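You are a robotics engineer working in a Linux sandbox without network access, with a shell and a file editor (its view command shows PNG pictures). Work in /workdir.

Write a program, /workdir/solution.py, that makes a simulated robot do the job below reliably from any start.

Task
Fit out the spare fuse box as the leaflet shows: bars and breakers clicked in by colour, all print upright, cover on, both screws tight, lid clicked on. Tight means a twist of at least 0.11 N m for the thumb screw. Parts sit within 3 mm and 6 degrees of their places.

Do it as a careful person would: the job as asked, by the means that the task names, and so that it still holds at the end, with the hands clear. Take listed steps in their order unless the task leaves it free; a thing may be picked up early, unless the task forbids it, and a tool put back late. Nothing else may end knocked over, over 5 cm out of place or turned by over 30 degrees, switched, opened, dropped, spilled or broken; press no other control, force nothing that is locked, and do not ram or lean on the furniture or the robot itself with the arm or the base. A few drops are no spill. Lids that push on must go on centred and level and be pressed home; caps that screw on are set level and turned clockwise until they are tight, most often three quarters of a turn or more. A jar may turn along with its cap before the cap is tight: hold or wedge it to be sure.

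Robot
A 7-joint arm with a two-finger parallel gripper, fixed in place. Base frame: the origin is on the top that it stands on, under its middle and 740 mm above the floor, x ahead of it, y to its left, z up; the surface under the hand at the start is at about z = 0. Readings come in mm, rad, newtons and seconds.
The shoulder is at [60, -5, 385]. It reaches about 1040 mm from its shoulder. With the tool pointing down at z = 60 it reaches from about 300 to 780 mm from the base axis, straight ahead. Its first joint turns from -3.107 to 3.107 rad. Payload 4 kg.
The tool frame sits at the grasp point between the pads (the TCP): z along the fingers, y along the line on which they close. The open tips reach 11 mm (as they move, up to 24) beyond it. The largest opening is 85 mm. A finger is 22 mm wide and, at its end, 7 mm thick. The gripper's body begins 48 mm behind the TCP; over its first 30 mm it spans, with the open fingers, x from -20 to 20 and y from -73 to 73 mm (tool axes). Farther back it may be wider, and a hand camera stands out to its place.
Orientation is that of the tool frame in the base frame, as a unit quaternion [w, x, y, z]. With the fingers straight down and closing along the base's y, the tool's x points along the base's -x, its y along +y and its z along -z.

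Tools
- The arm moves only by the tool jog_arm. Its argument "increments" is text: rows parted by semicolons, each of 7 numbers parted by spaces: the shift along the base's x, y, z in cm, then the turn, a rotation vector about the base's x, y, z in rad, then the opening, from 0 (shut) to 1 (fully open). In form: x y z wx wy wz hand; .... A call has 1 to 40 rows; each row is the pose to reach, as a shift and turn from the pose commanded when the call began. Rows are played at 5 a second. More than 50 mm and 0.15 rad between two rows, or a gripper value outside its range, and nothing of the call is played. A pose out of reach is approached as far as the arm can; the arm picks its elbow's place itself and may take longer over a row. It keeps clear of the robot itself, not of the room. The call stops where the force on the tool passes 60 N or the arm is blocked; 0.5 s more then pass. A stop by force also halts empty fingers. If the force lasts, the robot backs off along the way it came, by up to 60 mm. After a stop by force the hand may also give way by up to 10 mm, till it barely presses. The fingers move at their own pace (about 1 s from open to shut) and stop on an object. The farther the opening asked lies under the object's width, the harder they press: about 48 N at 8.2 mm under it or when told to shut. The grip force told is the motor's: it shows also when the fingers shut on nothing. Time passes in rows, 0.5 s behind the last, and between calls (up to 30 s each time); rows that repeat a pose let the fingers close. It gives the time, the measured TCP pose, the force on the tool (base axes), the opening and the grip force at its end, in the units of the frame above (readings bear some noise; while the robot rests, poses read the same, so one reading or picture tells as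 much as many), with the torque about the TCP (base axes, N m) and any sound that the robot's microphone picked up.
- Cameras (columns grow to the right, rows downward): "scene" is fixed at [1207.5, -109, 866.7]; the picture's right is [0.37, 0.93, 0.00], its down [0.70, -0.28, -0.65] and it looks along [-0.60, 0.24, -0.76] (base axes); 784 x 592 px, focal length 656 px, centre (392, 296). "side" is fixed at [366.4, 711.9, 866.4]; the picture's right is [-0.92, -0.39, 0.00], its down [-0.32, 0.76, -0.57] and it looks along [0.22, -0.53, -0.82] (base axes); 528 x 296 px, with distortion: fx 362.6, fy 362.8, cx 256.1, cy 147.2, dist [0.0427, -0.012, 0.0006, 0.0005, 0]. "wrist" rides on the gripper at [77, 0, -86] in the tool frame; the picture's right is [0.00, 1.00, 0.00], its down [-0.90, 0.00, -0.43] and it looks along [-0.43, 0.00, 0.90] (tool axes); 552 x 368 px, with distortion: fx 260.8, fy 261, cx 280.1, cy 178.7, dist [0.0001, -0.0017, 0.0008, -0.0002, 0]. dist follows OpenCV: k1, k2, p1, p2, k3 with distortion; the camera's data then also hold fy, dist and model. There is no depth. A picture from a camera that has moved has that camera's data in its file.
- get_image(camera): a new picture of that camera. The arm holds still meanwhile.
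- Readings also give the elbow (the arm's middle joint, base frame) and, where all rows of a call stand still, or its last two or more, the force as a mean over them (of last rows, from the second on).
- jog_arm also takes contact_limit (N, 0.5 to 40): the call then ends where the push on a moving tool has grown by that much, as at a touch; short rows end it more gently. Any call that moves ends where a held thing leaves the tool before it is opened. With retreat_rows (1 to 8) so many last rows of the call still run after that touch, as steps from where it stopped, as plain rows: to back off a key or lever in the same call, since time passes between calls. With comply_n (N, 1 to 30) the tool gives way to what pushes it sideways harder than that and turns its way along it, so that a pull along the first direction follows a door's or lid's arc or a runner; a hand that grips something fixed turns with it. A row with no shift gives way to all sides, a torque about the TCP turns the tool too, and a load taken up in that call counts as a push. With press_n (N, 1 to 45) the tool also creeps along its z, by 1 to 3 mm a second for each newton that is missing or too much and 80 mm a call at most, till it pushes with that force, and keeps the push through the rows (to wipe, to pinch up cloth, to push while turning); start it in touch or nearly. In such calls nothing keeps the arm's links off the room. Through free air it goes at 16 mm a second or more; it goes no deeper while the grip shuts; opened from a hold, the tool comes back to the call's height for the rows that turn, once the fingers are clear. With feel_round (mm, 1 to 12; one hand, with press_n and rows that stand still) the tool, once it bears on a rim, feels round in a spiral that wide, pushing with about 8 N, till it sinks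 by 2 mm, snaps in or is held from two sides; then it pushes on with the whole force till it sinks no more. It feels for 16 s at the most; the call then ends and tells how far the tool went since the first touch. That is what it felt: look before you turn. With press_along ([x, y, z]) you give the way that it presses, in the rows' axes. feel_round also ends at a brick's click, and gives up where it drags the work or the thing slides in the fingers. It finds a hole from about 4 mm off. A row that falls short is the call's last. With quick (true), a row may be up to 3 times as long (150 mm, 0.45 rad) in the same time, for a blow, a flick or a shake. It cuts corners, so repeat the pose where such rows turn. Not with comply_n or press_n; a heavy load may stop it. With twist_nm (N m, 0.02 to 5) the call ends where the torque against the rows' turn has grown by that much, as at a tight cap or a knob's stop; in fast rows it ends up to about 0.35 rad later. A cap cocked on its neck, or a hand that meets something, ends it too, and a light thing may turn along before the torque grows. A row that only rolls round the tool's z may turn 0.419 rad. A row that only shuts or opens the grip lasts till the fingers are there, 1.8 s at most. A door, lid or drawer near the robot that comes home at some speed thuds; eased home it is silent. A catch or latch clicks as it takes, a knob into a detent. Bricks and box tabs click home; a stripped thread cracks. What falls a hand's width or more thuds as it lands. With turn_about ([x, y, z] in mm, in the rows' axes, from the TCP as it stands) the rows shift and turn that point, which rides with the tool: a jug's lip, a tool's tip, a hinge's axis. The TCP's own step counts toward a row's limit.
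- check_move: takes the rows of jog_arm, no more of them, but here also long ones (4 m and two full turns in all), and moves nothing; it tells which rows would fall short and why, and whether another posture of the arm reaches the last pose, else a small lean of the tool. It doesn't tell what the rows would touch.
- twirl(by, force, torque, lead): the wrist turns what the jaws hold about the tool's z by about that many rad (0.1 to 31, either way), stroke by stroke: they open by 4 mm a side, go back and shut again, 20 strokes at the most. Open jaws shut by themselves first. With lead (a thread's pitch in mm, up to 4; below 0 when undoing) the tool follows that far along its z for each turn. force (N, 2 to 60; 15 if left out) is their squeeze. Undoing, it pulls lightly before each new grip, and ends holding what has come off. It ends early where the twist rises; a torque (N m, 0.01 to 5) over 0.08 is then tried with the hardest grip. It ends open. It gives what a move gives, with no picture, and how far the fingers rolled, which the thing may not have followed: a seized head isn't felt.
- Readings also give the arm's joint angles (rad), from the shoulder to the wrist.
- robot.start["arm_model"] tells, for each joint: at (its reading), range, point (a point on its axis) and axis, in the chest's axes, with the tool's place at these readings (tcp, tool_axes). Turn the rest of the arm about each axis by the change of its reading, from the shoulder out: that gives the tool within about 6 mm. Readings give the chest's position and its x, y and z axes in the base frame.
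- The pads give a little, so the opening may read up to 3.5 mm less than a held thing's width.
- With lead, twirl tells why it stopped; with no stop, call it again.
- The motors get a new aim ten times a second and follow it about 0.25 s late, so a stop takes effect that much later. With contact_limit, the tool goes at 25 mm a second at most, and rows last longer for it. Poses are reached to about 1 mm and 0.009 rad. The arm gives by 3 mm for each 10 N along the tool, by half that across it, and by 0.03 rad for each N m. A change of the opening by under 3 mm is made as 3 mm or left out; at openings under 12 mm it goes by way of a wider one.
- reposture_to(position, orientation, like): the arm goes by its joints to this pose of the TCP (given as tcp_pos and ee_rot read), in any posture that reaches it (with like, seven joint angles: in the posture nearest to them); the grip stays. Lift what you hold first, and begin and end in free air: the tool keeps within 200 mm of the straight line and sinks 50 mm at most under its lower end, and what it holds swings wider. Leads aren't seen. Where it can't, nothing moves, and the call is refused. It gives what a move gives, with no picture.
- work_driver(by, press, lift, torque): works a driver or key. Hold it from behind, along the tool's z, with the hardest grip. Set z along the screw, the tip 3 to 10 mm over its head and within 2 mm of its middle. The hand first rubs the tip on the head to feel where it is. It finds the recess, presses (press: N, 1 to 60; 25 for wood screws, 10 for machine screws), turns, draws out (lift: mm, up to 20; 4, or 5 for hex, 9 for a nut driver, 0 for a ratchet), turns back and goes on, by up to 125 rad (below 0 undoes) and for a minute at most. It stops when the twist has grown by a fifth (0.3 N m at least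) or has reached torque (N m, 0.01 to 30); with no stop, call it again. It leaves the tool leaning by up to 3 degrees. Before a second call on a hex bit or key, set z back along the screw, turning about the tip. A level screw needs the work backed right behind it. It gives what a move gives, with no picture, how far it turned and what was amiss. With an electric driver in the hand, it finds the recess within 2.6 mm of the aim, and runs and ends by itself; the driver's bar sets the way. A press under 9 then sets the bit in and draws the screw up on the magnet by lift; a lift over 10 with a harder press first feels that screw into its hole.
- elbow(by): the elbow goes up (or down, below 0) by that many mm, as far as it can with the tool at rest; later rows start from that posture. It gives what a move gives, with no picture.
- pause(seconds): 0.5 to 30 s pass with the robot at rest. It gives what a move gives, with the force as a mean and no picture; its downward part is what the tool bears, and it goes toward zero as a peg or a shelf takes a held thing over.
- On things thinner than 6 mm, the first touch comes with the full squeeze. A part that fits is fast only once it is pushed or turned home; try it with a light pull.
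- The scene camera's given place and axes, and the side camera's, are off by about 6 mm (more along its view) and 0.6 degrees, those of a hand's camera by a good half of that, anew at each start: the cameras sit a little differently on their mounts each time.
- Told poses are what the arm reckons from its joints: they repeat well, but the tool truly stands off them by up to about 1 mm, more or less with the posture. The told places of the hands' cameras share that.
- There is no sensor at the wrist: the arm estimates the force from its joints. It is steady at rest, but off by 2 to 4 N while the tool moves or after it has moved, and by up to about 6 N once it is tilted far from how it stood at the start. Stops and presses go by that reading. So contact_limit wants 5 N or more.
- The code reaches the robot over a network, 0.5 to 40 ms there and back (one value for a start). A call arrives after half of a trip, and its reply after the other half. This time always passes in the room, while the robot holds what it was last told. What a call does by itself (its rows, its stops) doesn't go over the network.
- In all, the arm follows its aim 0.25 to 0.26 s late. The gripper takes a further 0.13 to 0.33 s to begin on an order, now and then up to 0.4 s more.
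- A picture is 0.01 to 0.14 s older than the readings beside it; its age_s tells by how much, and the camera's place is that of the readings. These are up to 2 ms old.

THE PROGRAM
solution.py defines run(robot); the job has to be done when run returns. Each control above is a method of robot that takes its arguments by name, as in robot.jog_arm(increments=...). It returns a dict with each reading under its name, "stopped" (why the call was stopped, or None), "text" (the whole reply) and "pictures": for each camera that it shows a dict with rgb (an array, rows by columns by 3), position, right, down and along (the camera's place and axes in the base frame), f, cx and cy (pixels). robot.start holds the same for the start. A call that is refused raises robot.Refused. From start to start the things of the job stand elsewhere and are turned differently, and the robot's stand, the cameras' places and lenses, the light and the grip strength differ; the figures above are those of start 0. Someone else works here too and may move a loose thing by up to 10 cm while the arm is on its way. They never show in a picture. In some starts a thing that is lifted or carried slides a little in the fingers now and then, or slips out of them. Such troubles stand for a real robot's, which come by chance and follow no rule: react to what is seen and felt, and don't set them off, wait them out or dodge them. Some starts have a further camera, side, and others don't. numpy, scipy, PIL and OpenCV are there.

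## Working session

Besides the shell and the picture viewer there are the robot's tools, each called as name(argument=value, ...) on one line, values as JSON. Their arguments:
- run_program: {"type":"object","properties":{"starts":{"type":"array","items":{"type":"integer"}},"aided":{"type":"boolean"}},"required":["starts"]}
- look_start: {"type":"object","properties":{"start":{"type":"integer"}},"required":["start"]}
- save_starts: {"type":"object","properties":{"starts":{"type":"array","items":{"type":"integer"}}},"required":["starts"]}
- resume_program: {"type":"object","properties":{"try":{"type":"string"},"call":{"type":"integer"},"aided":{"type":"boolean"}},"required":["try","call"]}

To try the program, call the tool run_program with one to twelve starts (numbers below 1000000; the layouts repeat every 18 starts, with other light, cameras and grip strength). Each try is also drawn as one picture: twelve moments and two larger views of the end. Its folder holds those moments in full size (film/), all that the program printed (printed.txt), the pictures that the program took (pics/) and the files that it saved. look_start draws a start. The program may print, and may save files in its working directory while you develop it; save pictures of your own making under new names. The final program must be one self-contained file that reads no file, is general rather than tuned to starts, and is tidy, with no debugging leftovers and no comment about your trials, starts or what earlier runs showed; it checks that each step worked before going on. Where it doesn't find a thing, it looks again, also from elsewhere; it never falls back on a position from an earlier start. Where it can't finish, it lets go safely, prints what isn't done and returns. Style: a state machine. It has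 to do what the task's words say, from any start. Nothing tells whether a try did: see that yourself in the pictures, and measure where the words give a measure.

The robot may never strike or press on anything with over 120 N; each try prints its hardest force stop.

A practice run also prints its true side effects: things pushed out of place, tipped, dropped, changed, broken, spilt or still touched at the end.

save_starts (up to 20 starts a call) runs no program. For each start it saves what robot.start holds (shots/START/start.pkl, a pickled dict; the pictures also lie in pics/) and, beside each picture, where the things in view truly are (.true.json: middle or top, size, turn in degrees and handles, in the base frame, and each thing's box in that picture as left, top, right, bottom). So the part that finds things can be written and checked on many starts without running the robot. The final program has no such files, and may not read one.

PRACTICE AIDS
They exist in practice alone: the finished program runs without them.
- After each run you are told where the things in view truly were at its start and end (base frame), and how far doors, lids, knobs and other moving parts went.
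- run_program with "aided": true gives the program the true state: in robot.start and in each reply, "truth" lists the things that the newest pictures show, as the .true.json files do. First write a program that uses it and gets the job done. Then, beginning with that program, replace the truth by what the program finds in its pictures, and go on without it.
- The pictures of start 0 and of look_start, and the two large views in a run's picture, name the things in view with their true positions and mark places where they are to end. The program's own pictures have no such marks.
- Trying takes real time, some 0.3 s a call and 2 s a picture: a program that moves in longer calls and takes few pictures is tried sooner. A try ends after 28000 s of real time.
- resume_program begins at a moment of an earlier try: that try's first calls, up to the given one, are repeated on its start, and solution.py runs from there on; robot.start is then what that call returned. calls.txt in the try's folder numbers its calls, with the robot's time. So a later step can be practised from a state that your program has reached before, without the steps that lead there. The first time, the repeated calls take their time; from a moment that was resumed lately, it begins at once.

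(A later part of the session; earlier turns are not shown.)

```bash
cd /workdir; cat src/35_search.py src/40_hand.py
```

```text
# ----------------------------------------------------------------------------
# Searching pictures for a shape
# ----------------------------------------------------------------------------

RANDOM = np.random.default_rng(0)
FREE = np.array([1, 1, 0.7, 0.7, 0.7, 1])
LEVEL = np.array([1, 1, 0.1, 0.01, 0.01, 1])
DECK = 72.0     # height of the fitted cover's top, on which a thing may be left lying


def resemblance(shape, frames, views, blur, stride=1, others=()):
    """For many poses, from about 0 to 1: how like the shape's sketch the views look there; what others hide counts nothing."""
    total, seen = np.zeros(len(frames)), np.zeros(len(frames))
    middles = frames[:, :3, :3] @ shape.middle + frames[:, :3, 3]
    materials = np.unique(shape.material)
    for view in views:
        height, width = view.clear.shape
        local = (middles - view.eye) @ view.frame[:3, :3]
        margin = shape.radius * view.focal[0] / np.maximum(local[:, 2:], 1)
        pixels = view.pixels_of(local)
        inside = np.flatnonzero(((pixels > -margin / 2) & (pixels < [width, height] + margin / 2)).all(1) & (local[:, 2] > 40))
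        if not len(inside):
            continue
        grain = view.blurred_grain(float(np.clip(np.round(blur * view.focal[0] / np.median(local[inside, 2])), 1, 6)))
        maps = np.stack([(2 * view.likeness(m) - 1) * view.clear for m in materials])
        for chunk in np.array_split(inside, -(-len(inside) // 4000)):
            placed = (inverse(view.frame) @ frames[chunk]).astype(np.float32)
            sides, which = np.unique(((-local[chunk, None] @ placed[:, :3, :3])[:, 0] @ SIDES.T).argmax(1), return_inverse=True)
            faces, material, edges, ways = (np.array(field)[:, ::stride] for field in zip(*map(shape.sketch, sides)))
            points = np.concatenate([faces, edges, edges + ways], 1).astype(np.float32)[which]
            points = points @ placed[:, :3, :3].transpose(0, 2, 1) + placed[:, None, :3, 3]
            shown = ~hidden(view.eye, apply(view.frame, points.reshape(-1, 3)), others) if others else np.ones(points[..., 0].size, bool)
            face_shown, edge_shown, _ = np.split(shown.reshape(len(chunk), -1), 3, axis=1)
            on_faces, on_edges, ahead = np.split(points[..., :2] / np.maximum(points[..., 2:], 1), 3, axis=1)
            along = ahead - on_edges
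            along = (along[..., 0] + 1j * along[..., 1]) ** 2
            (fx, fy), (ex, ey) = (np.clip(np.moveaxis(p * view.focal + view.centre + 0.5, -1, 0), 0,
                                          [[[width - 1]], [[height - 1]]]).astype(int) for p in (on_faces, on_edges))
            colour = (maps[np.searchsorted(materials, material)[which], fy, fx] * face_shown).mean(1)
            found = grain[ey, ex] * edge_shown[..., None]
            edge = -((found[..., 0] * along.real + found[..., 1] * along.imag) / (np.abs(along) + 1e-12)).mean(1)
            total[chunk] += 0.4 * colour + 0.9 * edge
            seen[chunk] += np.maximum(view.clear[fy, fx].mean(1), view.clear[ey, ex].mean(1))
    return total / (seen + 0.5)


def distinct(shape, frames, scores, count, apart):
    """The best poses, leaving out those whose corners lie near a better one's."""
    order = np.argsort(-scores)[:100 * count]
    corners = frames[order, :3, :3] @ shape.corners.T + frames[order, :3, 3:]
    chosen, left = [], np.arange(len(order))
    while len(left) and len(chosen) < count:
        chosen.append(order[left[0]])
        left = left[np.abs(corners[left] - corners[left[0]]).max((1, 2)) > apart]
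    return np.array(chosen, int)


def climb(shape, frames, views, freedom, blurs=(4, 4, 3, 3, 2, 2, 1.5, 1.5), axes=np.eye(3)):
    """Improves poses by random steps. freedom: 0 to 1 for each shift and turn in those axes."""
    tries = 24
    for blur in blurs:
        steps = RANDOM.normal(size=(len(frames), tries, 6)) * freedom * blur * 0.6
        steps = (steps * (RANDOM.random(steps.shape) < 0.6)) @ np.kron(np.eye(2), axes.T)
        steps[:, 0] = 0
        rot = rotations(steps[..., 3:].reshape(-1, 3) * 1.6 / shape.radius).reshape(-1, tries, 3, 3) @ frames[:, None, :3, :3]
        middles = frames[:, :3, :3] @ shape.middle + frames[:, :3, 3]
        trials = poses(rot, middles[:, None] + steps[..., :3] - rot @ shape.middle)
        scores = resemblance(shape, trials.reshape(-1, 4, 4), views, blur).reshape(-1, tries)
        frames, scores = trials[np.arange(len(frames)), scores.argmax(1)], scores.max(1)
    return frames, scores


def rated_fit(shape, frame, views, others, *settings):
    """A fit with its score made up of the edges that were met and the overall resemblance."""
    result = fit(shape, frame, views, others, *settings)
    edges = result.score * result.count / (result.count + 25)
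    overall = resemblance(shape, result.pose[None], views, 1.5, 1, others)[0] * min(1, result.count / 40)
    return result._replace(score=(edges + overall) / 2)


def sunk(shape, frames, others):
    """For each pose, how deep a thing would be in the table or the board, or its bulk in the box or its own twin."""
    ground, solid = (joined([boxes_of(TABLE_SLAB)] + [boxes_of(other.hulls, frame) for other, frame in others if other in shapes])
                     for shapes in ([BOARD], [BOX.shape, COVER.shape, shape]))
    bulk = shape.hulls[np.ptp(shape.hulls, axis=1).prod(1).argmax()]
    return -np.minimum(clearance(boxes_of(shape.hulls), frames, ground, 0.0), clearance(boxes_of(bulk), frames, solid, 0.0))


def best_fits(shape, guesses, views, others, freedom):
    """The few poses that suit the views best, starting from many rough guesses."""
    guesses = guesses[np.argsort(-resemblance(shape, guesses, views, 4, 3))[:2500]]
    scores = resemblance(shape, guesses, views, 4) - (sunk(shape, guesses, others) > 6.5)
    guesses = guesses[distinct(shape, guesses, scores, 100, 8)]
    guesses = guesses[np.argsort(-resemblance(shape, guesses, views, 4, 2, others))[:40]]
    frames = np.r_[guesses, climb(shape, guesses, views, freedom)[0]]
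    scores = resemblance(shape, frames, views, 2, 1, others) - 0.04 * np.maximum(sunk(shape, frames, others) - 2, 0)
    return [rated_fit(shape, frames[index], views, others, freedom * [8, 8, 8, 0.2, 0.2, 0.2], (4, 2))
            for index in distinct(shape, frames, scores, 6, 5) if scores[index] > scores.max() - 0.15]


def key_map(view, material, others):
    """Where a view shows a material that the known things don't account for: pale ones broadly, others in spots."""
    pale = material in (WHITE, SMOKE)
    known = [apply(frame, grid(*piece.T)) for shape, frame in others for piece, own in zip(shape.pieces, shape.material)
             if own in (material, PAPER) or pale and own != MAT]
    image = view.likeness(material) * (1 - silhouette(view, np.reshape(known, (-1, 8, 3)), 1)) * view.clear
    scale = view.focal[0] / max(view.eye[2] - 40, 80)
    if pale:
        return cv2.blur(image * (1 - 0.6 * view.likeness(TABLE)), (int(40 * scale),) * 2)
    image = cv2.blur(image, (max(2, int(3 * scale)),) * 2)
    size = int(22 * scale) * 2 + 1
    offsets = grid(*[np.arange(size) - size // 2] * 2)
    strips = [np.abs(offsets @ (np.cos(angle), np.sin(angle))) < 0.6 for angle in spread(0, np.pi, 15 * DEG)]
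    patterns = strips if material == BLACK else [np.ones(size * size)]      # shadows come in strips
    image = image - np.max([cv2.morphologyEx(image, cv2.MORPH_OPEN, pattern.reshape(size, size).astype(np.uint8))
                            for pattern in patterns], 0)
    return cv2.dilate(image, np.ones((int(4 * scale) * 2 + 1,) * 2, np.uint8))


def seeds(points, maps, views, count):
    """Those of the points that stand out most in the views' maps."""
    total, seen = np.zeros(len(points)), np.zeros(len(points))
    for view, image in zip(views, maps):
        clear, value = sample(np.dstack([view.clear, image]), view.project(points)).T
        total, seen = total + clear * value, seen + clear
    share = total / (seen + 0.3)
    order = np.argsort(-share)[:count]
    return points[order[share[order] > 0.2]]


def tops(places, others):
    """The height of the table, or of what stands on it, at each place."""
    heights = np.zeros(len(places))
    for shape, frame in others:
        near = np.flatnonzero(np.linalg.norm(places - apply(frame, shape.middle)[:2], axis=1) < shape.radius)
        if len(near):
            eyes = apply(inverse(frame), np.c_[places[near], np.full(len(near), 500.0)])
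            heights[near] = np.maximum(heights[near], 500 - shape.cast(eyes, np.tile(-frame[2, :3], (len(near), 1)))[0])
    return heights


def settled(kind, frame, others):
    """The nearest pose in which a thing rests squarely; on the top under it, if it is about as high as that."""
    frame = kind.levelled(frame)
    up = kind.canonical(frame, Z)[2, :3]
    rest = max(kind.rests, key=lambda rest: rest[2, :3] @ up)
    rise = tops(apply(frame, kind.shape.middle)[None, :2], others)[0] + rest[2, 3] - frame[2, 3]
    return shift(z=rise) @ frame if abs(rise) < 7 else frame


def credit(kind, result, others):
    """A fit's score, less something if the thing would lean, float or be sunk in the ground."""
    leaning = min(1, gap(result.pose, kind.levelled(result.pose))[1] / 0.4)
    props = joined([boxes_of(TABLE_SLAB)] + [boxes_of(shape.hulls, frame) for shape, frame in others])
    floating = clearance(boxes_of(kind.shape.hulls), result.pose, props, 40.0)[0]
    return result.score - 0.07 * leaning - 0.02 * max(0, floating - 4) - 0.04 * max(0, sunk(kind.shape, result.pose, others)[0] - 2)


def search(kind, views, others, places, anyhow=False):
    """The best fits of a thing that rests near one of the places, or lies there anyhow."""
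    guesses, ground = [], tops(places, others)
    for material, mark in kind.marks:
        maps = [key_map(view, material, others) for view in views]
        if anyhow:
            near = seeds(np.array([(x, y, z) for z in range(8, 110, 6) for x, y in places]), maps, views, 600)
            if len(near):
                rot = Rotation.random(50000, random_state=RANDOM).as_matrix()
                guesses.append(poses(rot, near[RANDOM.integers(len(near), size=len(rot))] - rot @ mark))
            continue
        for rest in kind.rests:
            points = np.c_[places, ground + apply(rest, mark)[2]][(ground < 30) | (np.abs(ground - DECK) < 2)]
            near = seeds(points, maps, views, 600 if material in (BLACK, WHITE, SMOKE) else 250)
            whole = 2 * np.pi / (1 if abs(rest[2, 2]) < 0.5 else kind.turns or 50)
            rot = rotations(np.outer(spread(0, whole, min(0.3, 9 / kind.shape.radius)), Z)) @ rest[:3, :3]
            guesses.append(poses(rot, near[:, None] - rot @ mark).reshape(-1, 4, 4))
    if not sum(map(len, guesses)):
        return []
    return best_fits(kind.shape, np.concatenate(guesses), views, others, FREE if anyhow or len(kind.rests) > 1 else LEVEL)


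def find_board(pictures):
    """The rough pose of the teal board, with its y towards the robot, or None."""
    step, xs, ys = 10.0, np.arange(-200, 1400, 10.0), np.arange(-1000, 1000, 10.0)
    points = grid(xs, ys, [10])
    votes, seen = np.zeros(len(points)), np.zeros(len(points))
    for picture in pictures:
        view = View(picture, np.ones(3))
        inside = view.sees(points)
        if inside.sum() > 500:
            tones = tone(sample(cv2.blur(view.rgb, (3, 3)), view.project(points)))
            table = np.median(tones[inside & (tones[:, 2] >= np.percentile(tones[inside, 2], 85))], 0)
            a, b, level = (tones - table).T
            votes += inside * ((a < -0.11) & (a > -0.4) & (np.abs(b - 0.04) < 0.12) & (level < -0.2) & (level > -1.7))
            seen += inside
    image = (votes / np.maximum(seen, 1)).reshape(len(xs), len(ys)).astype(np.float32)
    offsets = grid(*[np.arange(-52, 53) * step] * 2, [0])
    best = (0.2, None)
    for yaw in spread(0, np.pi, 1.5 * DEG):
        beyond = (np.abs(offsets @ rotation(Z * yaw)) - BOARD.bounds[1])[:, :2].max(1).reshape(105, 105)
        inner, rim = (beyond < 0) * (1.0 + 2 * (beyond > -30)), (beyond >= 0) & (beyond < 40)
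        scores = cv2.filter2D(image, -1, inner / inner.sum() - rim / rim.sum(), borderType=cv2.BORDER_CONSTANT)
        if scores.max() > best[0]:
            best = (scores.max(), shift(*points[scores.argmax(), :2]) @ turn(Z, yaw))
    board = best[1]
    return board if board is None or board[:2, 1] @ board[:2, 3] < 0 else board @ turn(Z, np.pi)


def find_leaflet(views, board):
    """The fit of the leaflet's panel, which faces the board from the robot's side."""
    x, y, yaw = grid(span(-250, 250, 10), span(140, 300, 10), span(-0.4, 0.4, 0.04)).T
    guesses = board @ poses(rotations(np.outer(yaw, Z)), np.c_[x, y, 0 * x + 4]) @ turn(X, 60 * DEG)
    scores = resemblance(LEAFLET, guesses, views, 7)
    frames, scores = climb(LEAFLET, guesses[distinct(LEAFLET, guesses, scores, 20, 20)], views, LEVEL, (7, 7, 5, 5, 4, 3, 3, 2))
    return Fit(frames[scores.argmax()], scores.max(), 0)


# ----------------------------------------------------------------------------
# The hand's bulk, and clearances between sets of boxes
# ----------------------------------------------------------------------------

FULL_OPEN = 85.0
PAD_HALF = 11.0
PAD_LENGTH = 37.5
Boxes = namedtuple('Boxes', 'centre axes half')


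def boxes_of(hulls, frame=np.eye(4)):
    hulls = np.asarray(hulls, float).reshape(-1, 2, 3)
    return Boxes(apply(frame, hulls.mean(1)), np.tile(frame[:3, :3], (len(hulls), 1, 1)),
                 np.abs(hulls[:, 1] - hulls[:, 0]) / 2)


def joined(sets):
    return Boxes(*(np.concatenate(field) for field in zip(*sets)))


def moved(boxes, frame):
    return Boxes(apply(frame, boxes.centre), frame[:3, :3] @ boxes.axes, boxes.half)


def clearance(boxes, frames, obstacles, limit=30.0):
    """For each pose of a set of boxes, the least gap to the obstacles (below 0: overlap), up to a limit."""
    frames = np.asarray(frames).reshape(-1, 4, 4)
    result = np.full(len(frames), limit, float)
    size = np.linalg.norm(boxes.half, axis=1)
    for first in range(0, len(frames), 200):
        rot, pos = frames[first:first + 200, :3, :3], frames[first:first + 200, :3, 3]
        centre = (rot @ boxes.centre.T).transpose(0, 2, 1) + pos[:, None]
        offset = ((centre.reshape(-1, 3) @ obstacles.axes.transpose(1, 0, 2).reshape(3, -1)).reshape(*centre.shape[:2], -1, 3)
                  - np.einsum('ki,kij->kj', obstacles.centre, obstacles.axes))
        rough = (np.maximum(np.abs(offset) - obstacles.half, 0) ** 2).sum(-1)
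        n, i, k = np.nonzero(rough < ((size + limit) ** 2)[:, None])
        t, a, b = offset[n, i, k], obstacles.half[k], boxes.half[i]
        mix = obstacles.axes[k].transpose(0, 2, 1) @ rot[n] @ boxes.axes[i]
        wide = np.abs(mix)
        apart = np.maximum((np.abs(t) - a - (wide * b[:, None]).sum(2)).max(1),
                           (np.abs((mix * t[..., None]).sum(1)) - b - (wide * a[..., None]).sum(1)).max(1))
        close = apart < limit
        n, t, a, b, mix, wide, apart = (v[close] for v in (n, t, a, b, mix, wide, apart))
        for p, q in itertools.product(range(3), repeat=2):
            length = np.sqrt(np.maximum(1 - mix[:, p, q] ** 2, 0))
            between = (np.abs(t[:, p - 1] * mix[:, p - 2, q] - t[:, p - 2] * mix[:, p - 1, q])
                       - a[:, p - 2] * wide[:, p - 1, q] - a[:, p - 1] * wide[:, p - 2, q]
                       - b[:, q - 2] * wide[:, p, q - 1] - b[:, q - 1] * wide[:, p, q - 2])
            apart = np.where(length > 0.05, np.maximum(apart, between / np.maximum(length, 0.05)), apart)
        np.minimum.at(result, first + n, apart)
    return result


def tip_reach(opening):
    """How far the fingertips reach beyond the TCP; they swing forward as they close."""
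    return np.sqrt(57.5 ** 2 - (opening / 2 - 5.7) ** 2) - 33.3


def pad_boxes(opening):
    tip = tip_reach(opening)
    return boxes_of([[(-PAD_HALF, s * opening / 2, tip - PAD_LENGTH), (PAD_HALF, s * (opening / 2 + 7.5), tip)]
                     for s in (-1, 1)])


def link_boxes(opening):
    """The linkage between the palm and the pads."""
    tip, side = tip_reach(opening), opening / 2
    inner, outer = np.array([side + 7.5, tip - 44.5]), np.array([side + 25.5, tip - 51.0])
    crank = np.array([30.6, -83.5])
    distance = np.linalg.norm(outer - crank)
    angle = (np.arctan2(*(outer - crank)[::-1])
             - np.arccos((distance ** 2 + 31.7 ** 2 - 47.6 ** 2) / (2 * distance * 31.7)))
    knuckle = crank + 31.7 * np.array([np.cos(angle), np.sin(angle)])
    links = [((13.2, -77.5), inner, 19.5, 6.0), (outer, (side + 7.5, tip - 35.0), 13.5, 6.0),
             (knuckle, outer, 13.5, 6.5), (crank, knuckle, 13.5, 8.0),
             ((side + 11.0, tip - 38.0), (side + 6.0, tip - 13.0), 10.0, 4.0)]
    sets = []
    for s, (a, b, half_width, half_depth) in itertools.product((-1, 1), links):
        a, b = np.array([0, s * a[0], a[1]]), np.array([0, s * b[0], b[1]])
        way = unit(b - a)
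        sets.append(Boxes([(a + b) / 2], [np.array([X, np.cross(way, X), way]).T],
                          [[half_width, half_depth, np.linalg.norm(b - a) / 2 + 0.7 * half_depth]]))
    return joined(sets)


PALM = boxes_of([[(-22, -40, -90), (22, 40, -63)]])
BODY = boxes_of([[(-32, -38, -110), (32, 38, -82)],
                 [(-46, -34, -330), (46, 34, -105)], [(-34, -46, -330), (34, 46, -105)],
                 [(62, -14, -116), (100, 14, -80)],
                 [(30, -47, -150), (82, 47, -112)],
                 [(-58, -17, -135), (-40, 17, -90)]])
SIGHT = boxes_of([[(-3, -12, -120), (3, 12, -18)]], shift(z=10) @ turn(Y, -39 * DEG))       # from the camera to the pads
FOREARM = boxes_of([[(-42, -42, -330), (42, 42, 35)]])      # about the wrist, with z away from the elbow


def body_boxes(opening):
    """All of the hand but its pads."""
    return joined([link_boxes(opening), PALM, BODY])


@lru_cache(maxsize=None)
def hand_boxes(opening):
    return joined([pad_boxes(opening), body_boxes(opening)])


def corners_of(boxes):
    return boxes.centre[:, None] + (grid([-1, 1], [-1, 1], [-1, 1]) * boxes.half[:, None]) @ boxes.axes.transpose(0, 2, 1)


def silhouette(view, solids, margin):
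    """1 at the pixels that convex solids, given by their corners, cover or come near."""
    covered = np.zeros(view.clear.shape, np.uint8)
    for pixels in view.project(solids):
        cv2.fillConvexPoly(covered, cv2.convexHull(np.round(pixels).astype(np.int32)), 1)
    return cv2.dilate(covered, np.ones((2 * margin + 1,) * 2, np.uint8))


def mask_hand(view, tool, opening, held=None):
    """Marks the pixels of a wrist view that the hand covers. held: the corners of a thing between the pads."""
    fingers = silhouette(view, apply(tool, corners_of(joined([pad_boxes(opening), link_boxes(opening)]))), 2)
    if held is not None:
        between = np.clip(held, [-80, -opening / 2, -40], [60, opening / 2, 100])
        fingers *= 1 - silhouette(view, apply(tool, between[None]), 5)
    view.clear *= (1 - fingers) * (1 - silhouette(view, apply(tool, corners_of(PALM)), 2))
```

```bash
cd /workdir; cat src/65_plan.py src/70_eye.py
```

```text
# ----------------------------------------------------------------------------
# Planning grips, regrasps, viewpoints and routes
# ----------------------------------------------------------------------------

LEAST_GAP = 1.8
MOST_LEAN = 62 * DEG
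STANDOFF = 90.0
SHOVE = 45.0
# One row per grip: the tool's pose in the thing, the width held, a merit, and a number shared by like grips.
Grips = namedtuple('Grips', 'tool width merit group')
# A grip, where the thing is to go with it, and whether that is its place.
Plan = namedtuple('Plan', 'tool width goal final')


def only(grips, which):
    return Grips(*(field[which] for field in grips))


def whims(thing, size):
    """Random merits that grow with a thing's setbacks, so that what led nowhere isn't tried in just the same way."""
    return 0.03 * min(thing.setbacks + max(0, thing.regrasps - 3), 5) * RANDOM.normal(size=size)


def opening_for(width):
    return min(FULL_OPEN, width + 10)


@lru_cache(maxsize=None)
def grips_of(kind):
    """All the ways in which the pads can take a thing without the hand meeting it elsewhere."""
    rows = []
    for rank, (axis, (low, high), first, second) in enumerate(kind.faces):
        across, one, two = np.roll(np.eye(3), -axis, 0)
        face = grid([(low + high) / 2], spread(*first, 1), spread(*second, 1)) @ [across, one, two]
        width = float(high - low)
        whole = min(np.ptp(first), 20) * min(np.ptp(second), 20)
        tools, merits, groups = [], [], []
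        for group, (tilt, side) in enumerate(grid(np.arange(0, 360, 7.5) * DEG, [-1, 1])):
            way = np.cos(tilt) * one + np.sin(tilt) * two
            rot = np.array([np.cross(side * across, way), side * across, way]).T
            aside, _, deep = ((face - face.mean(0)) @ rot).T
            wide = max(np.ptp(first), np.ptp(second)) > 45
            if wide:
                offsets = grid(np.arange(-60, 61, 6.0), np.arange(-60, 61, 3.0))
            else:
                offsets = grid([-9, -6, -4, -2, -1, 0, 1, 2, 4, 6, 9], deep.max() + np.arange(-14.5, 7, 1.0))
            touch = (np.abs(aside - offsets[:, :1]) < PAD_HALF) & (np.abs(deep - offsets[:, 1:] + 12) < 12)
            share = touch.sum(1) / whole
            off_middle = np.linalg.norm(touch @ (face - face.mean(0)), axis=1) / (touch.sum(1) + 1)
            merit = np.sqrt(share) - 0.005 * off_middle - (0 if wide else 0.01) * np.abs(offsets[:, 0]) - 0.15 * (rank > 0)
            keep = share > 0.2
            tools.append(poses(rot, face.mean(0) + (offsets[keep] - [0, tip_reach(width)]) @ rot.T[::2]))
            merits.append(merit[keep])
            groups.append(np.full(keep.sum(), 100 * rank + group))
        tools, merits, groups = map(np.concatenate, (tools, merits, groups))
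        keep = clearance(hand_boxes(width + 2), tools, boxes_of(kind.shape.hulls), 2.0) > 0.8
        rows.append((tools[keep], np.full(keep.sum(), width), merits[keep], groups[keep]))
    return Grips(*map(np.concatenate, zip(*rows)))


@lru_cache(maxsize=None)
def clears(kind, rest):
    """Which of the grips keep the hand above the level top on which the thing is set down."""
    grips = grips_of(kind)
    tools = shift(z=SCREW_RISE * (kind is SCREW and rest == 0)) @ kind.rests[rest] @ grips.tool
    result = tools[:, 2, 2] < -np.cos(MOST_LEAN)
    for width in np.unique(grips.width):
        which = np.flatnonzero(result & (grips.width == width))
        corners = corners_of(hand_boxes(width)).reshape(-1, 3)
        result[which] = (tools[which, 2, :3] @ corners.T + tools[which, 2, 3:]).min(1) > LEAST_GAP - GROUND_GIVE / 2
    return result


@lru_cache(maxsize=None)
def ladder(kind):
    """The rests from which a thing can be stood up, the nearest first, each with the grips that lead on from it."""
    rungs, reached = {}, clears(kind, 0)
    for _ in range(2):
        for rest in range(1, len(kind.rests)):
            if rest not in rungs and (clears(kind, rest) & reached).any():
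                rungs[rest] = only(grips_of(kind), clears(kind, rest) & reached)
        reached = np.any([reached] + [clears(kind, rest) for rest in rungs], 0)
    return rungs


def way_out(tools):
    """The direction in which the open hand leaves a grip: straight back, and the more upward the more it leans."""
    across, along = tools[..., :3, 1], tools[..., :3, 2]
    up = unit(Z - across * across[..., 2:])
    return unit(up * np.minimum(2 - 2 * (up * along).sum(-1, keepdims=True) ** 2, 1) - along)


def backed(tools, distance):
    return poses(tools[..., :3, :3], tools[..., :3, 3] + distance * way_out(tools))


def centred(held, grip):
    """The pose in the tool that a thing takes as the pads, at about the planned grip, shut on it."""
    middle, across = apply(held, grip[:3, 3]), held[:3, :3] @ grip[:3, 1]
    return nudged(held, np.r_[-middle[1] * Y, rotation_vector(swing(across, Y))], middle)


def raised(frame, height):
    return shift(z=max(0, height - frame[2, 3])) @ frame


def best_of_groups(grips, count):
    order = np.lexsort((-grips.merit, grips.group))
    rank = np.arange(len(order)) - np.searchsorted(grips.group[order], grips.group[order])
    return only(grips, order[rank < count])


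def best_few(grips, count):
    grips = best_of_groups(grips, 1)
    return only(grips, np.argsort(-grips.merit)[:count])


class Planner:
    def __init__(self, bench, kinematics):
        self.bench, self.kinematics = bench, kinematics

    def merits(self, tools, widths, obstacles):
        """How well the hand can come to grips at these poses and leave them; minus infinity where it can't."""
        ease, down = np.zeros(len(tools)), tools[:, 2, 2] < -np.cos(MOST_LEAN)
        if down.any():
            ease[down] = np.minimum(*(self.kinematics.ease(backed(tools[down], distance)) for distance in (0, STANDOFF)))
        room = np.where(ease > 0, 6.0, -1)
        if (ease > 0).any():
            room[ease > 0] = clearance(FOREARM, self.kinematics.forearms(tools[ease > 0]), obstacles, 36.0) - 30
        for width in np.unique(widths):
            opening = opening_for(width)
            for gape, distance in ((width, 0), (opening, 0), (opening, 12), (opening, 30), (opening, 55), (opening, STANDOFF)):
                left = np.flatnonzero((widths == width) & (room > LEAST_GAP))
                room[left] = np.minimum(room[left], clearance(hand_boxes(gape), backed(tools[left], distance), obstacles, 6.0))
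        lean = np.arccos(np.clip(-tools[:, 2, 2], -1, 1))
        merits = np.where(room > LEAST_GAP, 0.3 * np.sqrt(np.abs(room) / 6) + 0.3 * ease - 0.25 * lean ** 2, -np.inf)
        merits[room > LEAST_GAP] -= 0.3 * (clearance(SIGHT, tools[room > LEAST_GAP], obstacles, 1.0) < 0)
        return merits

    def table(self, thing, grips, frames):
        """The merit of the hand's pose for each pose of the thing and each grip."""
        tools = (np.reshape(frames, (-1, 1, 4, 4)) @ grips.tool).reshape(-1, 4, 4)
        merits = self.merits(tools, np.tile(grips.width, len(frames)), self.bench.obstacles(thing))
        return merits.reshape(len(frames), len(grips.width))

    def usable(self, thing, grips, frames):
        """Those of the grips that work in one of these poses of the thing, with that merit added."""
        merits = self.table(thing, grips, frames).max(0)
        return only(grips._replace(merit=grips.merit + merits), np.isfinite(merits))

    def at_hand(self, thing, which):
        """Those of its grips so marked that can take the thing; one that is round and stands is first thought turned to suit."""
        kind, grips = thing.kind, grips_of(thing.kind)
        if kind is SCREW and abs(thing.pose[2, 2]) > 0.9:
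            few = best_of_groups(only(grips, which & clears(kind, 0 if thing.pose[2, 2] > 0 else 2)), 4)
            frames = thing.pose @ kind.spins
            thing.pose = frames[(self.table(thing, few, frames) + few.merit).max(1, initial=-np.inf).argmax()]
        return self.usable(thing, only(grips, which), [thing.pose])

    def pair(self, thing, grips, goals, bonus, final):
        """The best plan that puts the thing with one of the grips at one of the goals, or None."""
        merits = self.table(thing, grips, goals) + grips.merit + np.reshape(bonus, (-1, 1))
        if not np.isfinite(merits).any():
            return None
        merits += whims(thing, grips.group.max() + 1)[grips.group] + whims(thing, (len(goals), 1))
        goal, grip = np.unravel_index(merits.argmax(), merits.shape)
        return Plan(grips.tool[grip], grips.width[grip], goals[goal], final)

    def spots(self, thing, rest, *grip_sets):
        """Poses in which the thing can be set down on the board, in reach with a grip of each set, and a bonus for each."""
        bench = self.bench
        lying = shift(*-apply(thing.kind.rests[rest], thing.shape.middle)[:2], 10) @ thing.kind.rests[rest]
        x, y, yaw = grid(span(-400, 400, 25), span(-125, 125, 25), np.arange(0, 360, 22.5) * DEG).T
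        goals = poses(rotations(np.outer(yaw, Z)), np.c_[x, y, 0 * x]) @ lying
        inside = (BOARD.bounds[1, :2] - np.abs(goals[:, :2, :3] @ thing.shape.corners.T + goals[:, :2, 3:]).max(2)).min(1)
        inward = np.minimum(y + 125, 125)       # the board's far side is near the table's edge
        goals = bench.board @ goals
        loose = joined([boxes_of(shape.hulls, frame) for shape, frame in bench.others(thing) if shape is not BOARD])
        room = clearance(boxes_of(thing.shape.bounds), goals, loose, 45.0)
        bonus = (0.3 * room / 45 + 0.2 * np.minimum(inside, 45) / 45 + 0.3 * inward / 125
                 - np.abs(np.linalg.norm(goals[:, :2, 3], axis=1) - 550) / 1500
                 - np.linalg.norm(goals[:, :2, 3] - thing.middle[:2], axis=1) / 3000)
        ease = np.min([self.kinematics.ease(goals[:, None] @ best_few(grips, 8).tool).reshape(len(goals), -1).max(1)
                       for grips in grip_sets], 0)
        usable = np.flatnonzero((inside > 4) & (room > 8) & (ease > 0))
        chosen = usable[distinct(thing.shape, goals[usable], (bonus + 0.3 * ease)[usable], 400, 12)]
        return goals[chosen], bonus[chosen]

    def set_down(self, thing, rest, onward):
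        """A plan that sets the thing down in one of its rests, where one of the onward grips can take it."""
        grips = self.at_hand(thing, clears(thing.kind, rest))
        if not len(grips.merit) or not len(onward.merit):
            return None
        onward = best_few(onward, 12)
        goals, bonus = self.spots(thing, rest, grips, onward)
        if not len(goals):
            return None
        bonus = bonus + (self.table(thing, onward, goals) + onward.merit).max(1)
        best = np.argsort(-bonus)[:max(1, min(120, np.isfinite(bonus).sum()))]
        return self.pair(thing, best_few(grips, 24), goals[best], bonus[best], False)

    def lay_aside(self, thing, tool, width):
        """A plan that sets a held thing down with the grip that the hand has on it, or None."""
        thing.pose = thing.kind.canonical(thing.pose, -tool[:3, 2])
        grip = Grips((inverse(thing.pose) @ tool)[None], np.array([width]), np.zeros(1), np.zeros(1, int))
        for lift, rest in itertools.product((0, 4, 10, 18), range(thing.kind is SCREW, len(thing.kind.rests))):
            goals, bonus = self.spots(thing, rest, grip)
            plan = self.pair(thing, grip, shift(z=lift) @ goals, bonus, False) if len(goals) else None
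            if plan:
                return plan
        return None

    def plan(self, thing):
        """The next move of a thing: to its place, else to stand upright, else to lie where it can be stood up."""
        kind, grips = thing.kind, grips_of(thing.kind)
        goals = self.bench.box.pose @ thing.place @ kind.spins
        central = np.abs(grips.tool[:, 0, 3]) < (np.inf if kind.knob is None else 15)
        fitting = (grips.tool[:, 2, 2] < 1e-6 - np.cos(kind.slant)) & (grips.group < 100) & central
        fitting[fitting] = np.isfinite(self.table(thing, only(grips, fitting), goals[::1 if kind.turns else 3]).max(0))
        thing.pose = kind.canonical(thing.pose, Z)
        plan = self.pair(thing, best_of_groups(self.at_hand(thing, fitting), 40 if kind.turns else 6), goals, 0, True)
        last = int(kind is SCREW)       # a screw can't stand on the board, and goes to its place from lying
        for rest, onward in [(last, only(grips, fitting & clears(kind, last))), *ladder(kind).items()]:
            plan = plan or self.set_down(thing, rest, onward)
        return plan

    def shove(self, thing):
        """Two poses of the shut hand between which it pushes a thing nearer or to where there is more room; or None."""
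        bench, bulk = self.bench, boxes_of(thing.shape.hulls, thing.pose)
        corners, everything, rest = corners_of(bulk).reshape(-1, 3), bench.obstacles(), bench.obstacles(thing)
        foot, top = corners[:, 2].min(), corners[:, 2].max()
        level, behind = foot + np.clip((top - foot) / 3, 3, 10), thing.shape.radius + 50
        if thing.kind is COVER:     # it is drawn along by its window
            level, behind = top - 16, 0
        upright = Boxes(*(field[corners_of(rest)[..., 2].max(1) > foot + 3] for field in rest))
        heading, side, lean = grid(np.arange(0, 360, 30) * DEG, np.arange(0, 360, 30) * DEG, [0.1, 0.35, 0.6, 0.85]).T
        rot = rotations(np.c_[np.cos(side), np.sin(side), 0 * side] * lean[:, None]) @ rotations(np.outer(heading, Z)) @ DOWN
        tips = thing.middle - tip_reach(0) * rot[:, :, 2]
        tips[:, 2] = level - (rot[:, 2] @ corners_of(pad_boxes(0)).reshape(-1, 3).T).min(1)
        best = (-np.inf, None)
        for way in rotations(np.outer(np.arange(0, 360, 15) * DEG + yaw_of(bench.board), Z))[:, :, 0]:
            room = clearance(bulk, poses(np.eye(3), np.outer(span(0, SHOVE, 5), way)), upright, 60.0)
            end = thing.middle + SHOVE * way
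            x, y, _ = apply(inverse(bench.board), end)
            if room.min() < min(room[0] - 1, 1) or abs(x) > BOARD.bounds[1, 0] + 60 or y < BOARD.bounds[0, 1] + 10:
                continue
            starts = poses(rot, tips - behind * way)
            for _ in range(6):      # up to just behind the thing
                starts[:, :3, 3] += np.outer(clearance(pad_boxes(0), starts, bulk, 100.0) - 6, way)
            stops = poses(rot, starts[:, :3, 3] + (6 + SHOVE) * way)
            merits = self.merits(starts, 0 * lean, everything)
            for frames in ((starts + stops) / 2, stops):
                left = np.isfinite(merits)
                merits[left] = np.minimum(merits[left], self.merits(frames[left], 0 * lean[left], rest))
            merits += room[-1] / 60 - ((np.hypot(*end[:2]) - 550) / 120) ** 2 + whims(thing, len(merits))
            if merits.max() > best[0]:
                best = (merits.max(), (starts[merits.argmax()], stops[merits.argmax()]))
        return best[1]

    def viewpoint(self, thing, point, distance, tool, camera, load, obstacles, unlike=()):
        """While a thing is worked on: a pose near the tool's that has a point in clear view, unlike some eyes; or None."""
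        heading, lean = grid(np.arange(0, 360, 15) * DEG, np.array([-25, -12, 0, 15, 30, 45]) * DEG).T
        rot = np.array([tool_rotation(*angles) for angles in zip(heading, lean)])
        eyes = point - distance * rot @ unit(camera[:3, 2] - 0.08 * camera[:3, 1])
        tools = poses(rot, eyes - rot @ camera[:3, 3])
        ease = self.kinematics.ease(tools)
        cost = np.array([gap(tool, other)[1] for other in tools]) * 0.3 + 0.6 * np.abs(lean + 0.1) - ease + whims(thing, len(tools))
        for eye in unlike:
            cost += 3 * np.maximum(0.5 - np.arccos(np.clip(unit(eyes - point) @ unit(eye - point), -1, 1)), 0)
        usable = (ease > 0.1) & (clearance(load, tools, obstacles, 25.0) >= 25)
        usable &= clearance(FOREARM, self.kinematics.forearms(tools), obstacles, 35.0) >= 35
        others = [(shape, frame) for shape, frame in self.bench.others()
                  if np.linalg.norm(apply(frame, shape.middle) - point) > 20]
        for index in np.flatnonzero(usable):
            cost[index] += 2 * hidden(eyes[index], point[None] + 5 * Z, others)[0]
        return tools[np.where(usable, cost, np.inf).argmin()] if usable.any() else None

    def route(self, start, joints, target, load, obstacles, onward=()):
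        """Poses that lead up, across and down to the target and let the arm go on from there; or None."""
        kinematics, best = self.kinematics, (np.inf, None)
        ways = [lambda a, b, roll=roll: line(a, b, extra_roll=roll) for roll in (0, 2 * np.pi, -2 * np.pi)]
        ways.insert(1, lambda a, b: kinematics.sweep(kinematics.follow(joints, line(start, a))[-1], a, b))
        for way, lowest in itertools.product(ways, (20, 160)):
            for height in range(lowest if self.bench.leaflet is not None else 300, 420, 20):
                up, over = raised(start, height), raised(target, height)
                cruise = way(up, over)
                if clearance(load, refined([up] + cruise), obstacles, 16.0).min() >= 16:
                    break
            else:
                continue
            rise = line(start, up) + [up] if height > start[2, 3] else []
            descent = [over] + line(over, target) if height > target[2, 3] else []
            path = rise + cruise + descent
            strain = kinematics.strain(joints, path + list(onward), obstacles)
            if strain + 0.02 * len(path) < best[0]:
                best = (strain + 0.02 * len(path), path)
            if strain < 0.3:
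                break
        return best[1]


# ----------------------------------------------------------------------------
# Keeping track of the things with the wrist camera
# ----------------------------------------------------------------------------

FOUND = 0.3         # the least score of a fit that is believed
CLEARLY = 0.42      # the same where nothing speaks for it, or where a shadow could pass for the thing
IN_SIGHT = 0.2      # the same for a thing that is known to be there
IN_HAND = np.array([1, 0.15, 1, 0.15, 1, 0.15])


class Eye:
    def __init__(self, arm, bench):
        self.arm, self.bench = arm, bench
        self.gain, self.mount, self.calibrated = np.ones(3), np.eye(4), False
        self.refuted = []       # kinds of thing, each with a place at which a close look showed none
        self.told = inverse(arm.tool) @ View(arm.reading['pictures']['wrist'], self.gain).told

    @property
    def camera(self):
        """The camera's pose in the tool."""
        return self.told @ self.mount

    def picture(self, camera):
        return self.arm.robot.get_image(camera=camera)['pictures'][camera]

    def look(self, held=None):
        """A new view. held: the thing between the pads, if any."""
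        view, tool = View(self.picture('wrist'), self.gain, self.mount), self.arm.tool
        mask_hand(view, tool, self.arm.opening, held and apply(inverse(tool) @ held.pose, held.shape.corners))
        return view

    def balance(self, views):
        """Sets the colours by the mat in these views, and returns them so corrected."""
        self.gain = colour_gain([view.picture for view in views])
        balanced = [View(view.picture, self.gain, self.mount) for view in views]
        for new, old in zip(balanced, views):
            new.clear = old.clear
        return balanced

    def refit(self, thing, views, reach=4, frame=None):
        """The fit of a thing that rests near where it is thought to be: squarely on a face, unless it is seen to lean."""
        frame = thing.pose if frame is None else frame
        shape, others, reaches = thing.shape, self.bench.others(thing), (2 * reach, reach, 2, 2)
        square = frame if thing.fitted else settled(thing.kind, frame, others)
        square = rated_fit(shape, square, views, others, [6, 6, 0.4, 0.002, 0.002, 0.1], reaches)
        if thing.fitted:
            return square
        plumb = thing.kind is SCREW and frame[2, 2] > 0.9       # in a hole, at whatever depth
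        frame, lean = (thing.kind.levelled(frame), 0.002) if plumb else (frame, 0.05)
        leaning = rated_fit(shape, frame, views, others, [6, 6, 1.0, lean, lean, 0.1], reaches)
        return leaning if leaning.score > square.score + 0.05 else square

    def track(self, thing, view, earlier=(), least=FOUND):
        """Brings a thing's pose up to date from a new view. False if it has been moved or is gone."""
        shape, others = thing.shape, self.bench.others(thing)
        stayed = self.refit(thing, [view])
        half = 0.5 * Outline(shape, thing.pose, view, (), 1).worth.sum()
        if stayed.count < (np.clip(half, 100, 200) if thing.fitted else max(half, 40)):
            return True     # too little of it shows to tell
        guesses = poses(np.eye(3), grid(*[span(-100, 100, 5)] * 2, [0])) @ thing.pose
        other = max(best_fits(shape, guesses, [view], others, LEVEL), key=lambda result: result.score)
        if stayed.score < least or other.score > stayed.score + 0.1 and gap(other.pose, stayed.pose)[0] > 5:
            return False
        if earlier:
            jointly = self.refit(thing, [*earlier, view], 2)
            alone = rated_fit(shape, jointly.pose, [view], others, [0.3] * 3 + [0.002] * 3, (2,))
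            stayed = jointly if alone.score > stayed.score - 0.12 else stayed
        self.bench.put(thing, stayed.pose)
        return True

    def find(self, thing, views, places, least=FOUND):
        """Searches the views for a thing. False if it doesn't show."""
        others = self.bench.others(thing)

        def belief(result):
            middle = apply(result.pose, thing.shape.middle)
            refuted = any(kind is thing.kind and np.linalg.norm(middle - place) < 15 for kind, place in self.refuted)
            return credit(thing.kind, result, others) - 0.12 * refuted
        results = search(thing.kind, views, others, places)
        if thing.pose is not None:
            results.append(self.refit(thing, views))
        if thing.kind.tumbles:
            best = max(results, key=lambda result: result.score, default=None)
            if best is not None and best.score > CLEARLY:
                places = self.bench.places(apply(best.pose, thing.shape.middle), 10 + thing.shape.radius)
            results += search(thing.kind, views, others, places, anyhow=True)
        best = max(results, key=belief, default=None)
        if best is None or belief(best) < (CLEARLY if thing.kind is SCREW else least):
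            return False
        self.bench.put(thing, self.refit(thing, views, 2, best.pose).pose)
        return True

    def glance(self, views, part):
        """Looks anew for the other things that the views should show and don't. True if one has been moved."""
        bench, changed = self.bench, False
        for thing in bench.things:
            if thing is not part and thing.pose is not None and (thing is bench.anchor or not thing.fitted):
                stayed = rated_fit(thing.shape, thing.pose, views, bench.others(thing), [3, 3, 1, 0.01, 0.01, 0.03], (4, 2))
                if stayed.count > 160 and stayed.score < IN_SIGHT and self.find(thing, views, bench.places(thing.middle, 130), CLEARLY):
                    changed |= np.linalg.norm(thing.kind.misfit(thing.pose, stayed.pose)[0]) > 5
        return changed

    def in_hand(self, thing, view):
        """The fit of a thing between the pads, and whether it has slid from where it was thought to be."""
        shape, others, across = thing.shape, self.bench.others(thing), self.arm.tool[:3, 1]
        aside = unit(np.cross(across, thing.middle - view.eye))
        axes = np.array([aside, across, np.cross(aside, across)]).T
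        freedom = IN_HAND * [1, 1, 0.05 if thing.kind is SCREW else 1, 1, 1, 1]      # a screw hardly shows its distance
        stayed = rated_fit(shape, thing.pose, [view], others, [0.5] * 3 + [0.012] * 3, (3, 2), axes)
        down = unit(across * across[2] - Z)
        lower = [shift(*way * down) @ thing.pose for way in ((0,) if thing.kind is SCREW else (0, 4, 8, 12))]
        frames, scores = climb(shape, np.array([thing.pose] * 8 + lower * 2), [view], freedom, (5, 5, 4, 3, 2, 1.5), axes)
        slides = [rated_fit(shape, frame, [view], others, freedom * [4, 4, 4, 0.1, 0.1, 0.1], (4, 2, 2), axes)
                  for frame in [*lower, *frames[np.argsort(-scores)[:3]]]]

        def belief(result):
            miss, angle = thing.kind.misfit(result.pose, thing.pose)
            return result.score - 0.01 * abs(miss @ axes[:, 2]) - 0.3 * angle
        slid = max(slides, key=belief)
        if belief(slid) > stayed.score + 0.07:
            return slid, True
        sagged = self.sagged(thing, view) if thing in self.bench.modules else stayed
        if sagged.score > stayed.score + 0.03 and gap(sagged.pose, stayed.pose)[0] > 2.5:
            return sagged, True
        return stayed, False

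    def sagged(self, thing, view):
        """The fit of a held thing that may have slid straight down and out of the fingers, which shows but little."""
        across = self.arm.tool[:3, 1]
        down = unit(self.arm.tool[:3, 2] - Z + across * across[2])
        axes, others = np.array([np.cross(across, down), across, down]).T, self.bench.others(thing)
        fits = [rated_fit(thing.shape, shift(*way * down) @ thing.pose, [view], others, [0.4, 0.5, 4] + [0.012] * 3, (4, 2, 2), axes)
                for way in (0, 5)]
        return max(fits, key=lambda result: result.score)
```

```bash
cd /workdir; cat > dev/unused.py <<'EOF'
import ast,re,sys
src=open('solution.py').read()
t=ast.parse(src)
names=[]
for n in ast.walk(t):
    if isinstance(n,(ast.FunctionDef,ast.ClassDef)): names.append(n.name)
for n in t.body:
    if isinstance(n,ast.Assign):
        for x in ast.walk(n.targets[0]):
            if isinstance(x,ast.Name): names.append(x.id)
for n in ast.walk(t):
    if isinstance(n,ast.Attribute) and isinstance(n.ctx,ast.Store): names.append(n.attr)
used={}
for n in ast.walk(t):
    if isinstance(n,ast.Name) and isinstance(n.ctx,ast.Load): used[n.id]=1
    if isinstance(n,ast.Attribute) and isinstance(n.ctx,ast.Load): used[n.attr]=1
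print('unused:',sorted(set(names)-set(used)))
# unused locals / args
for f in ast.walk(t):
    if isinstance(f,ast.FunctionDef):
        st={a.arg for a in f.args.args}|{n.id for n in ast.walk(f) if isinstance(n,ast.Name) and isinstance(n.ctx,ast.Store)}
        ld={n.id for n in ast.walk(f) if isinstance(n,ast.Name) and isinstance(n.ctx,ast.Load)}
        d=st-ld-{'self','_'}
        if d: print(f.name,d)
print(max(len(l) for l in src.splitlines()), sum(len(l)>130 for l in src.splitlines()))
EOF
python3 dev/unused.py; grep -n "open(\|pickle\|truth\|import \|print(" solution.py; python3 -m pyflakes solution.py 2>&1 | head
```

```text
unused: ['moved']
148 10
1:import itertools
2:from collections import namedtuple
3:from functools import cached_property, lru_cache
5:import cv2
6:import numpy as np
7:from scipy.spatial.transform import Rotation
1790:        print(f'{self.part.name}: {trouble}')
2293:        print('Not done: ' + ', '.join(undone) if undone else 'The fuse box is fitted out.')
python3.13: No module named pyflakes
```

```bash
cd /workdir; grep -n "moved(" src/*.py dev/*.py | head; awk 'length>130 {print FILENAME": "FNR": "$0}' src/*.py
```

```text
src/40_hand.py:23:def moved(boxes, frame):
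dev/final_a.py:904:def moved(boxes, frame):
dev/h1.py:6:    ims.append(wire(big(v,1.15),v,moved(joined([pad_boxes(o),link_boxes(o),PALM]),d['tool']),1.15)[200:])
dev/h1.py:13:    im=wire(big(v,k),v,moved(hand_boxes(85),d['tool']),k); c=(v.project(apply(d['tool'],[0,0,-70]))*k).astype(int)
src/25_parts.py: 92:              (2, (6, 67), (-half, half), (-5, 17)), (2, (0, 50), (-half, half), (24, 40)), (2, (0, 50), (-half, half), (-40, -24))]
src/35_search.py: 34:             shown = ~hidden(view.eye, apply(view.frame, points.reshape(-1, 3)), others) if others else np.ones(points[..., 0].size, bool)
src/35_search.py: 158:     return result.score - 0.07 * leaning - 0.02 * max(0, floating - 4) - 0.04 * max(0, sunk(kind.shape, result.pose, others)[0] - 2)
src/50_arm.py: 99:         stops = [self.forward(joints + share * (last - joints))[0] for share in span(0, 1, 0.11 / (np.abs(last - joints).sum() / 1.3 + 0.11))[1:-1]]
src/65_plan.py: 269:         cost = np.array([gap(tool, other)[1] for other in tools]) * 0.3 + 0.6 * np.abs(lean + 0.1) - ease + whims(thing, len(tools))
src/70_eye.py: 101:                 if stayed.count > 160 and stayed.score < IN_SIGHT and self.find(thing, views, bench.places(thing.middle, 130), CLEARLY):
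src/70_eye.py: 134:         fits = [rated_fit(thing.shape, shift(*way * down) @ thing.pose, [view], others, [0.4, 0.5, 4] + [0.012] * 3, (4, 2, 2), axes)
src/80_job.py: 116:         self.arm.play([shift(z=min(way, height)) @ self.arm.tool for way in (3, 8, 16, 28, 45, 70, 100)] + [shift(z=height) @ self.arm.tool])
src/80_job.py: 419:         if not (arm.clicked or sunk and self.look_at_held() and self.lined_up((0, 0, 0), 4 if part.kind.knob else DRAG, 12 * DEG)):
src/80_job.py: 539:             self.arm.move(shift(z=-apply(self.part.pose, self.part.shape.corners)[:, 2].min()) @ self.arm.tool, 5, contact_limit=TOUCH)
```

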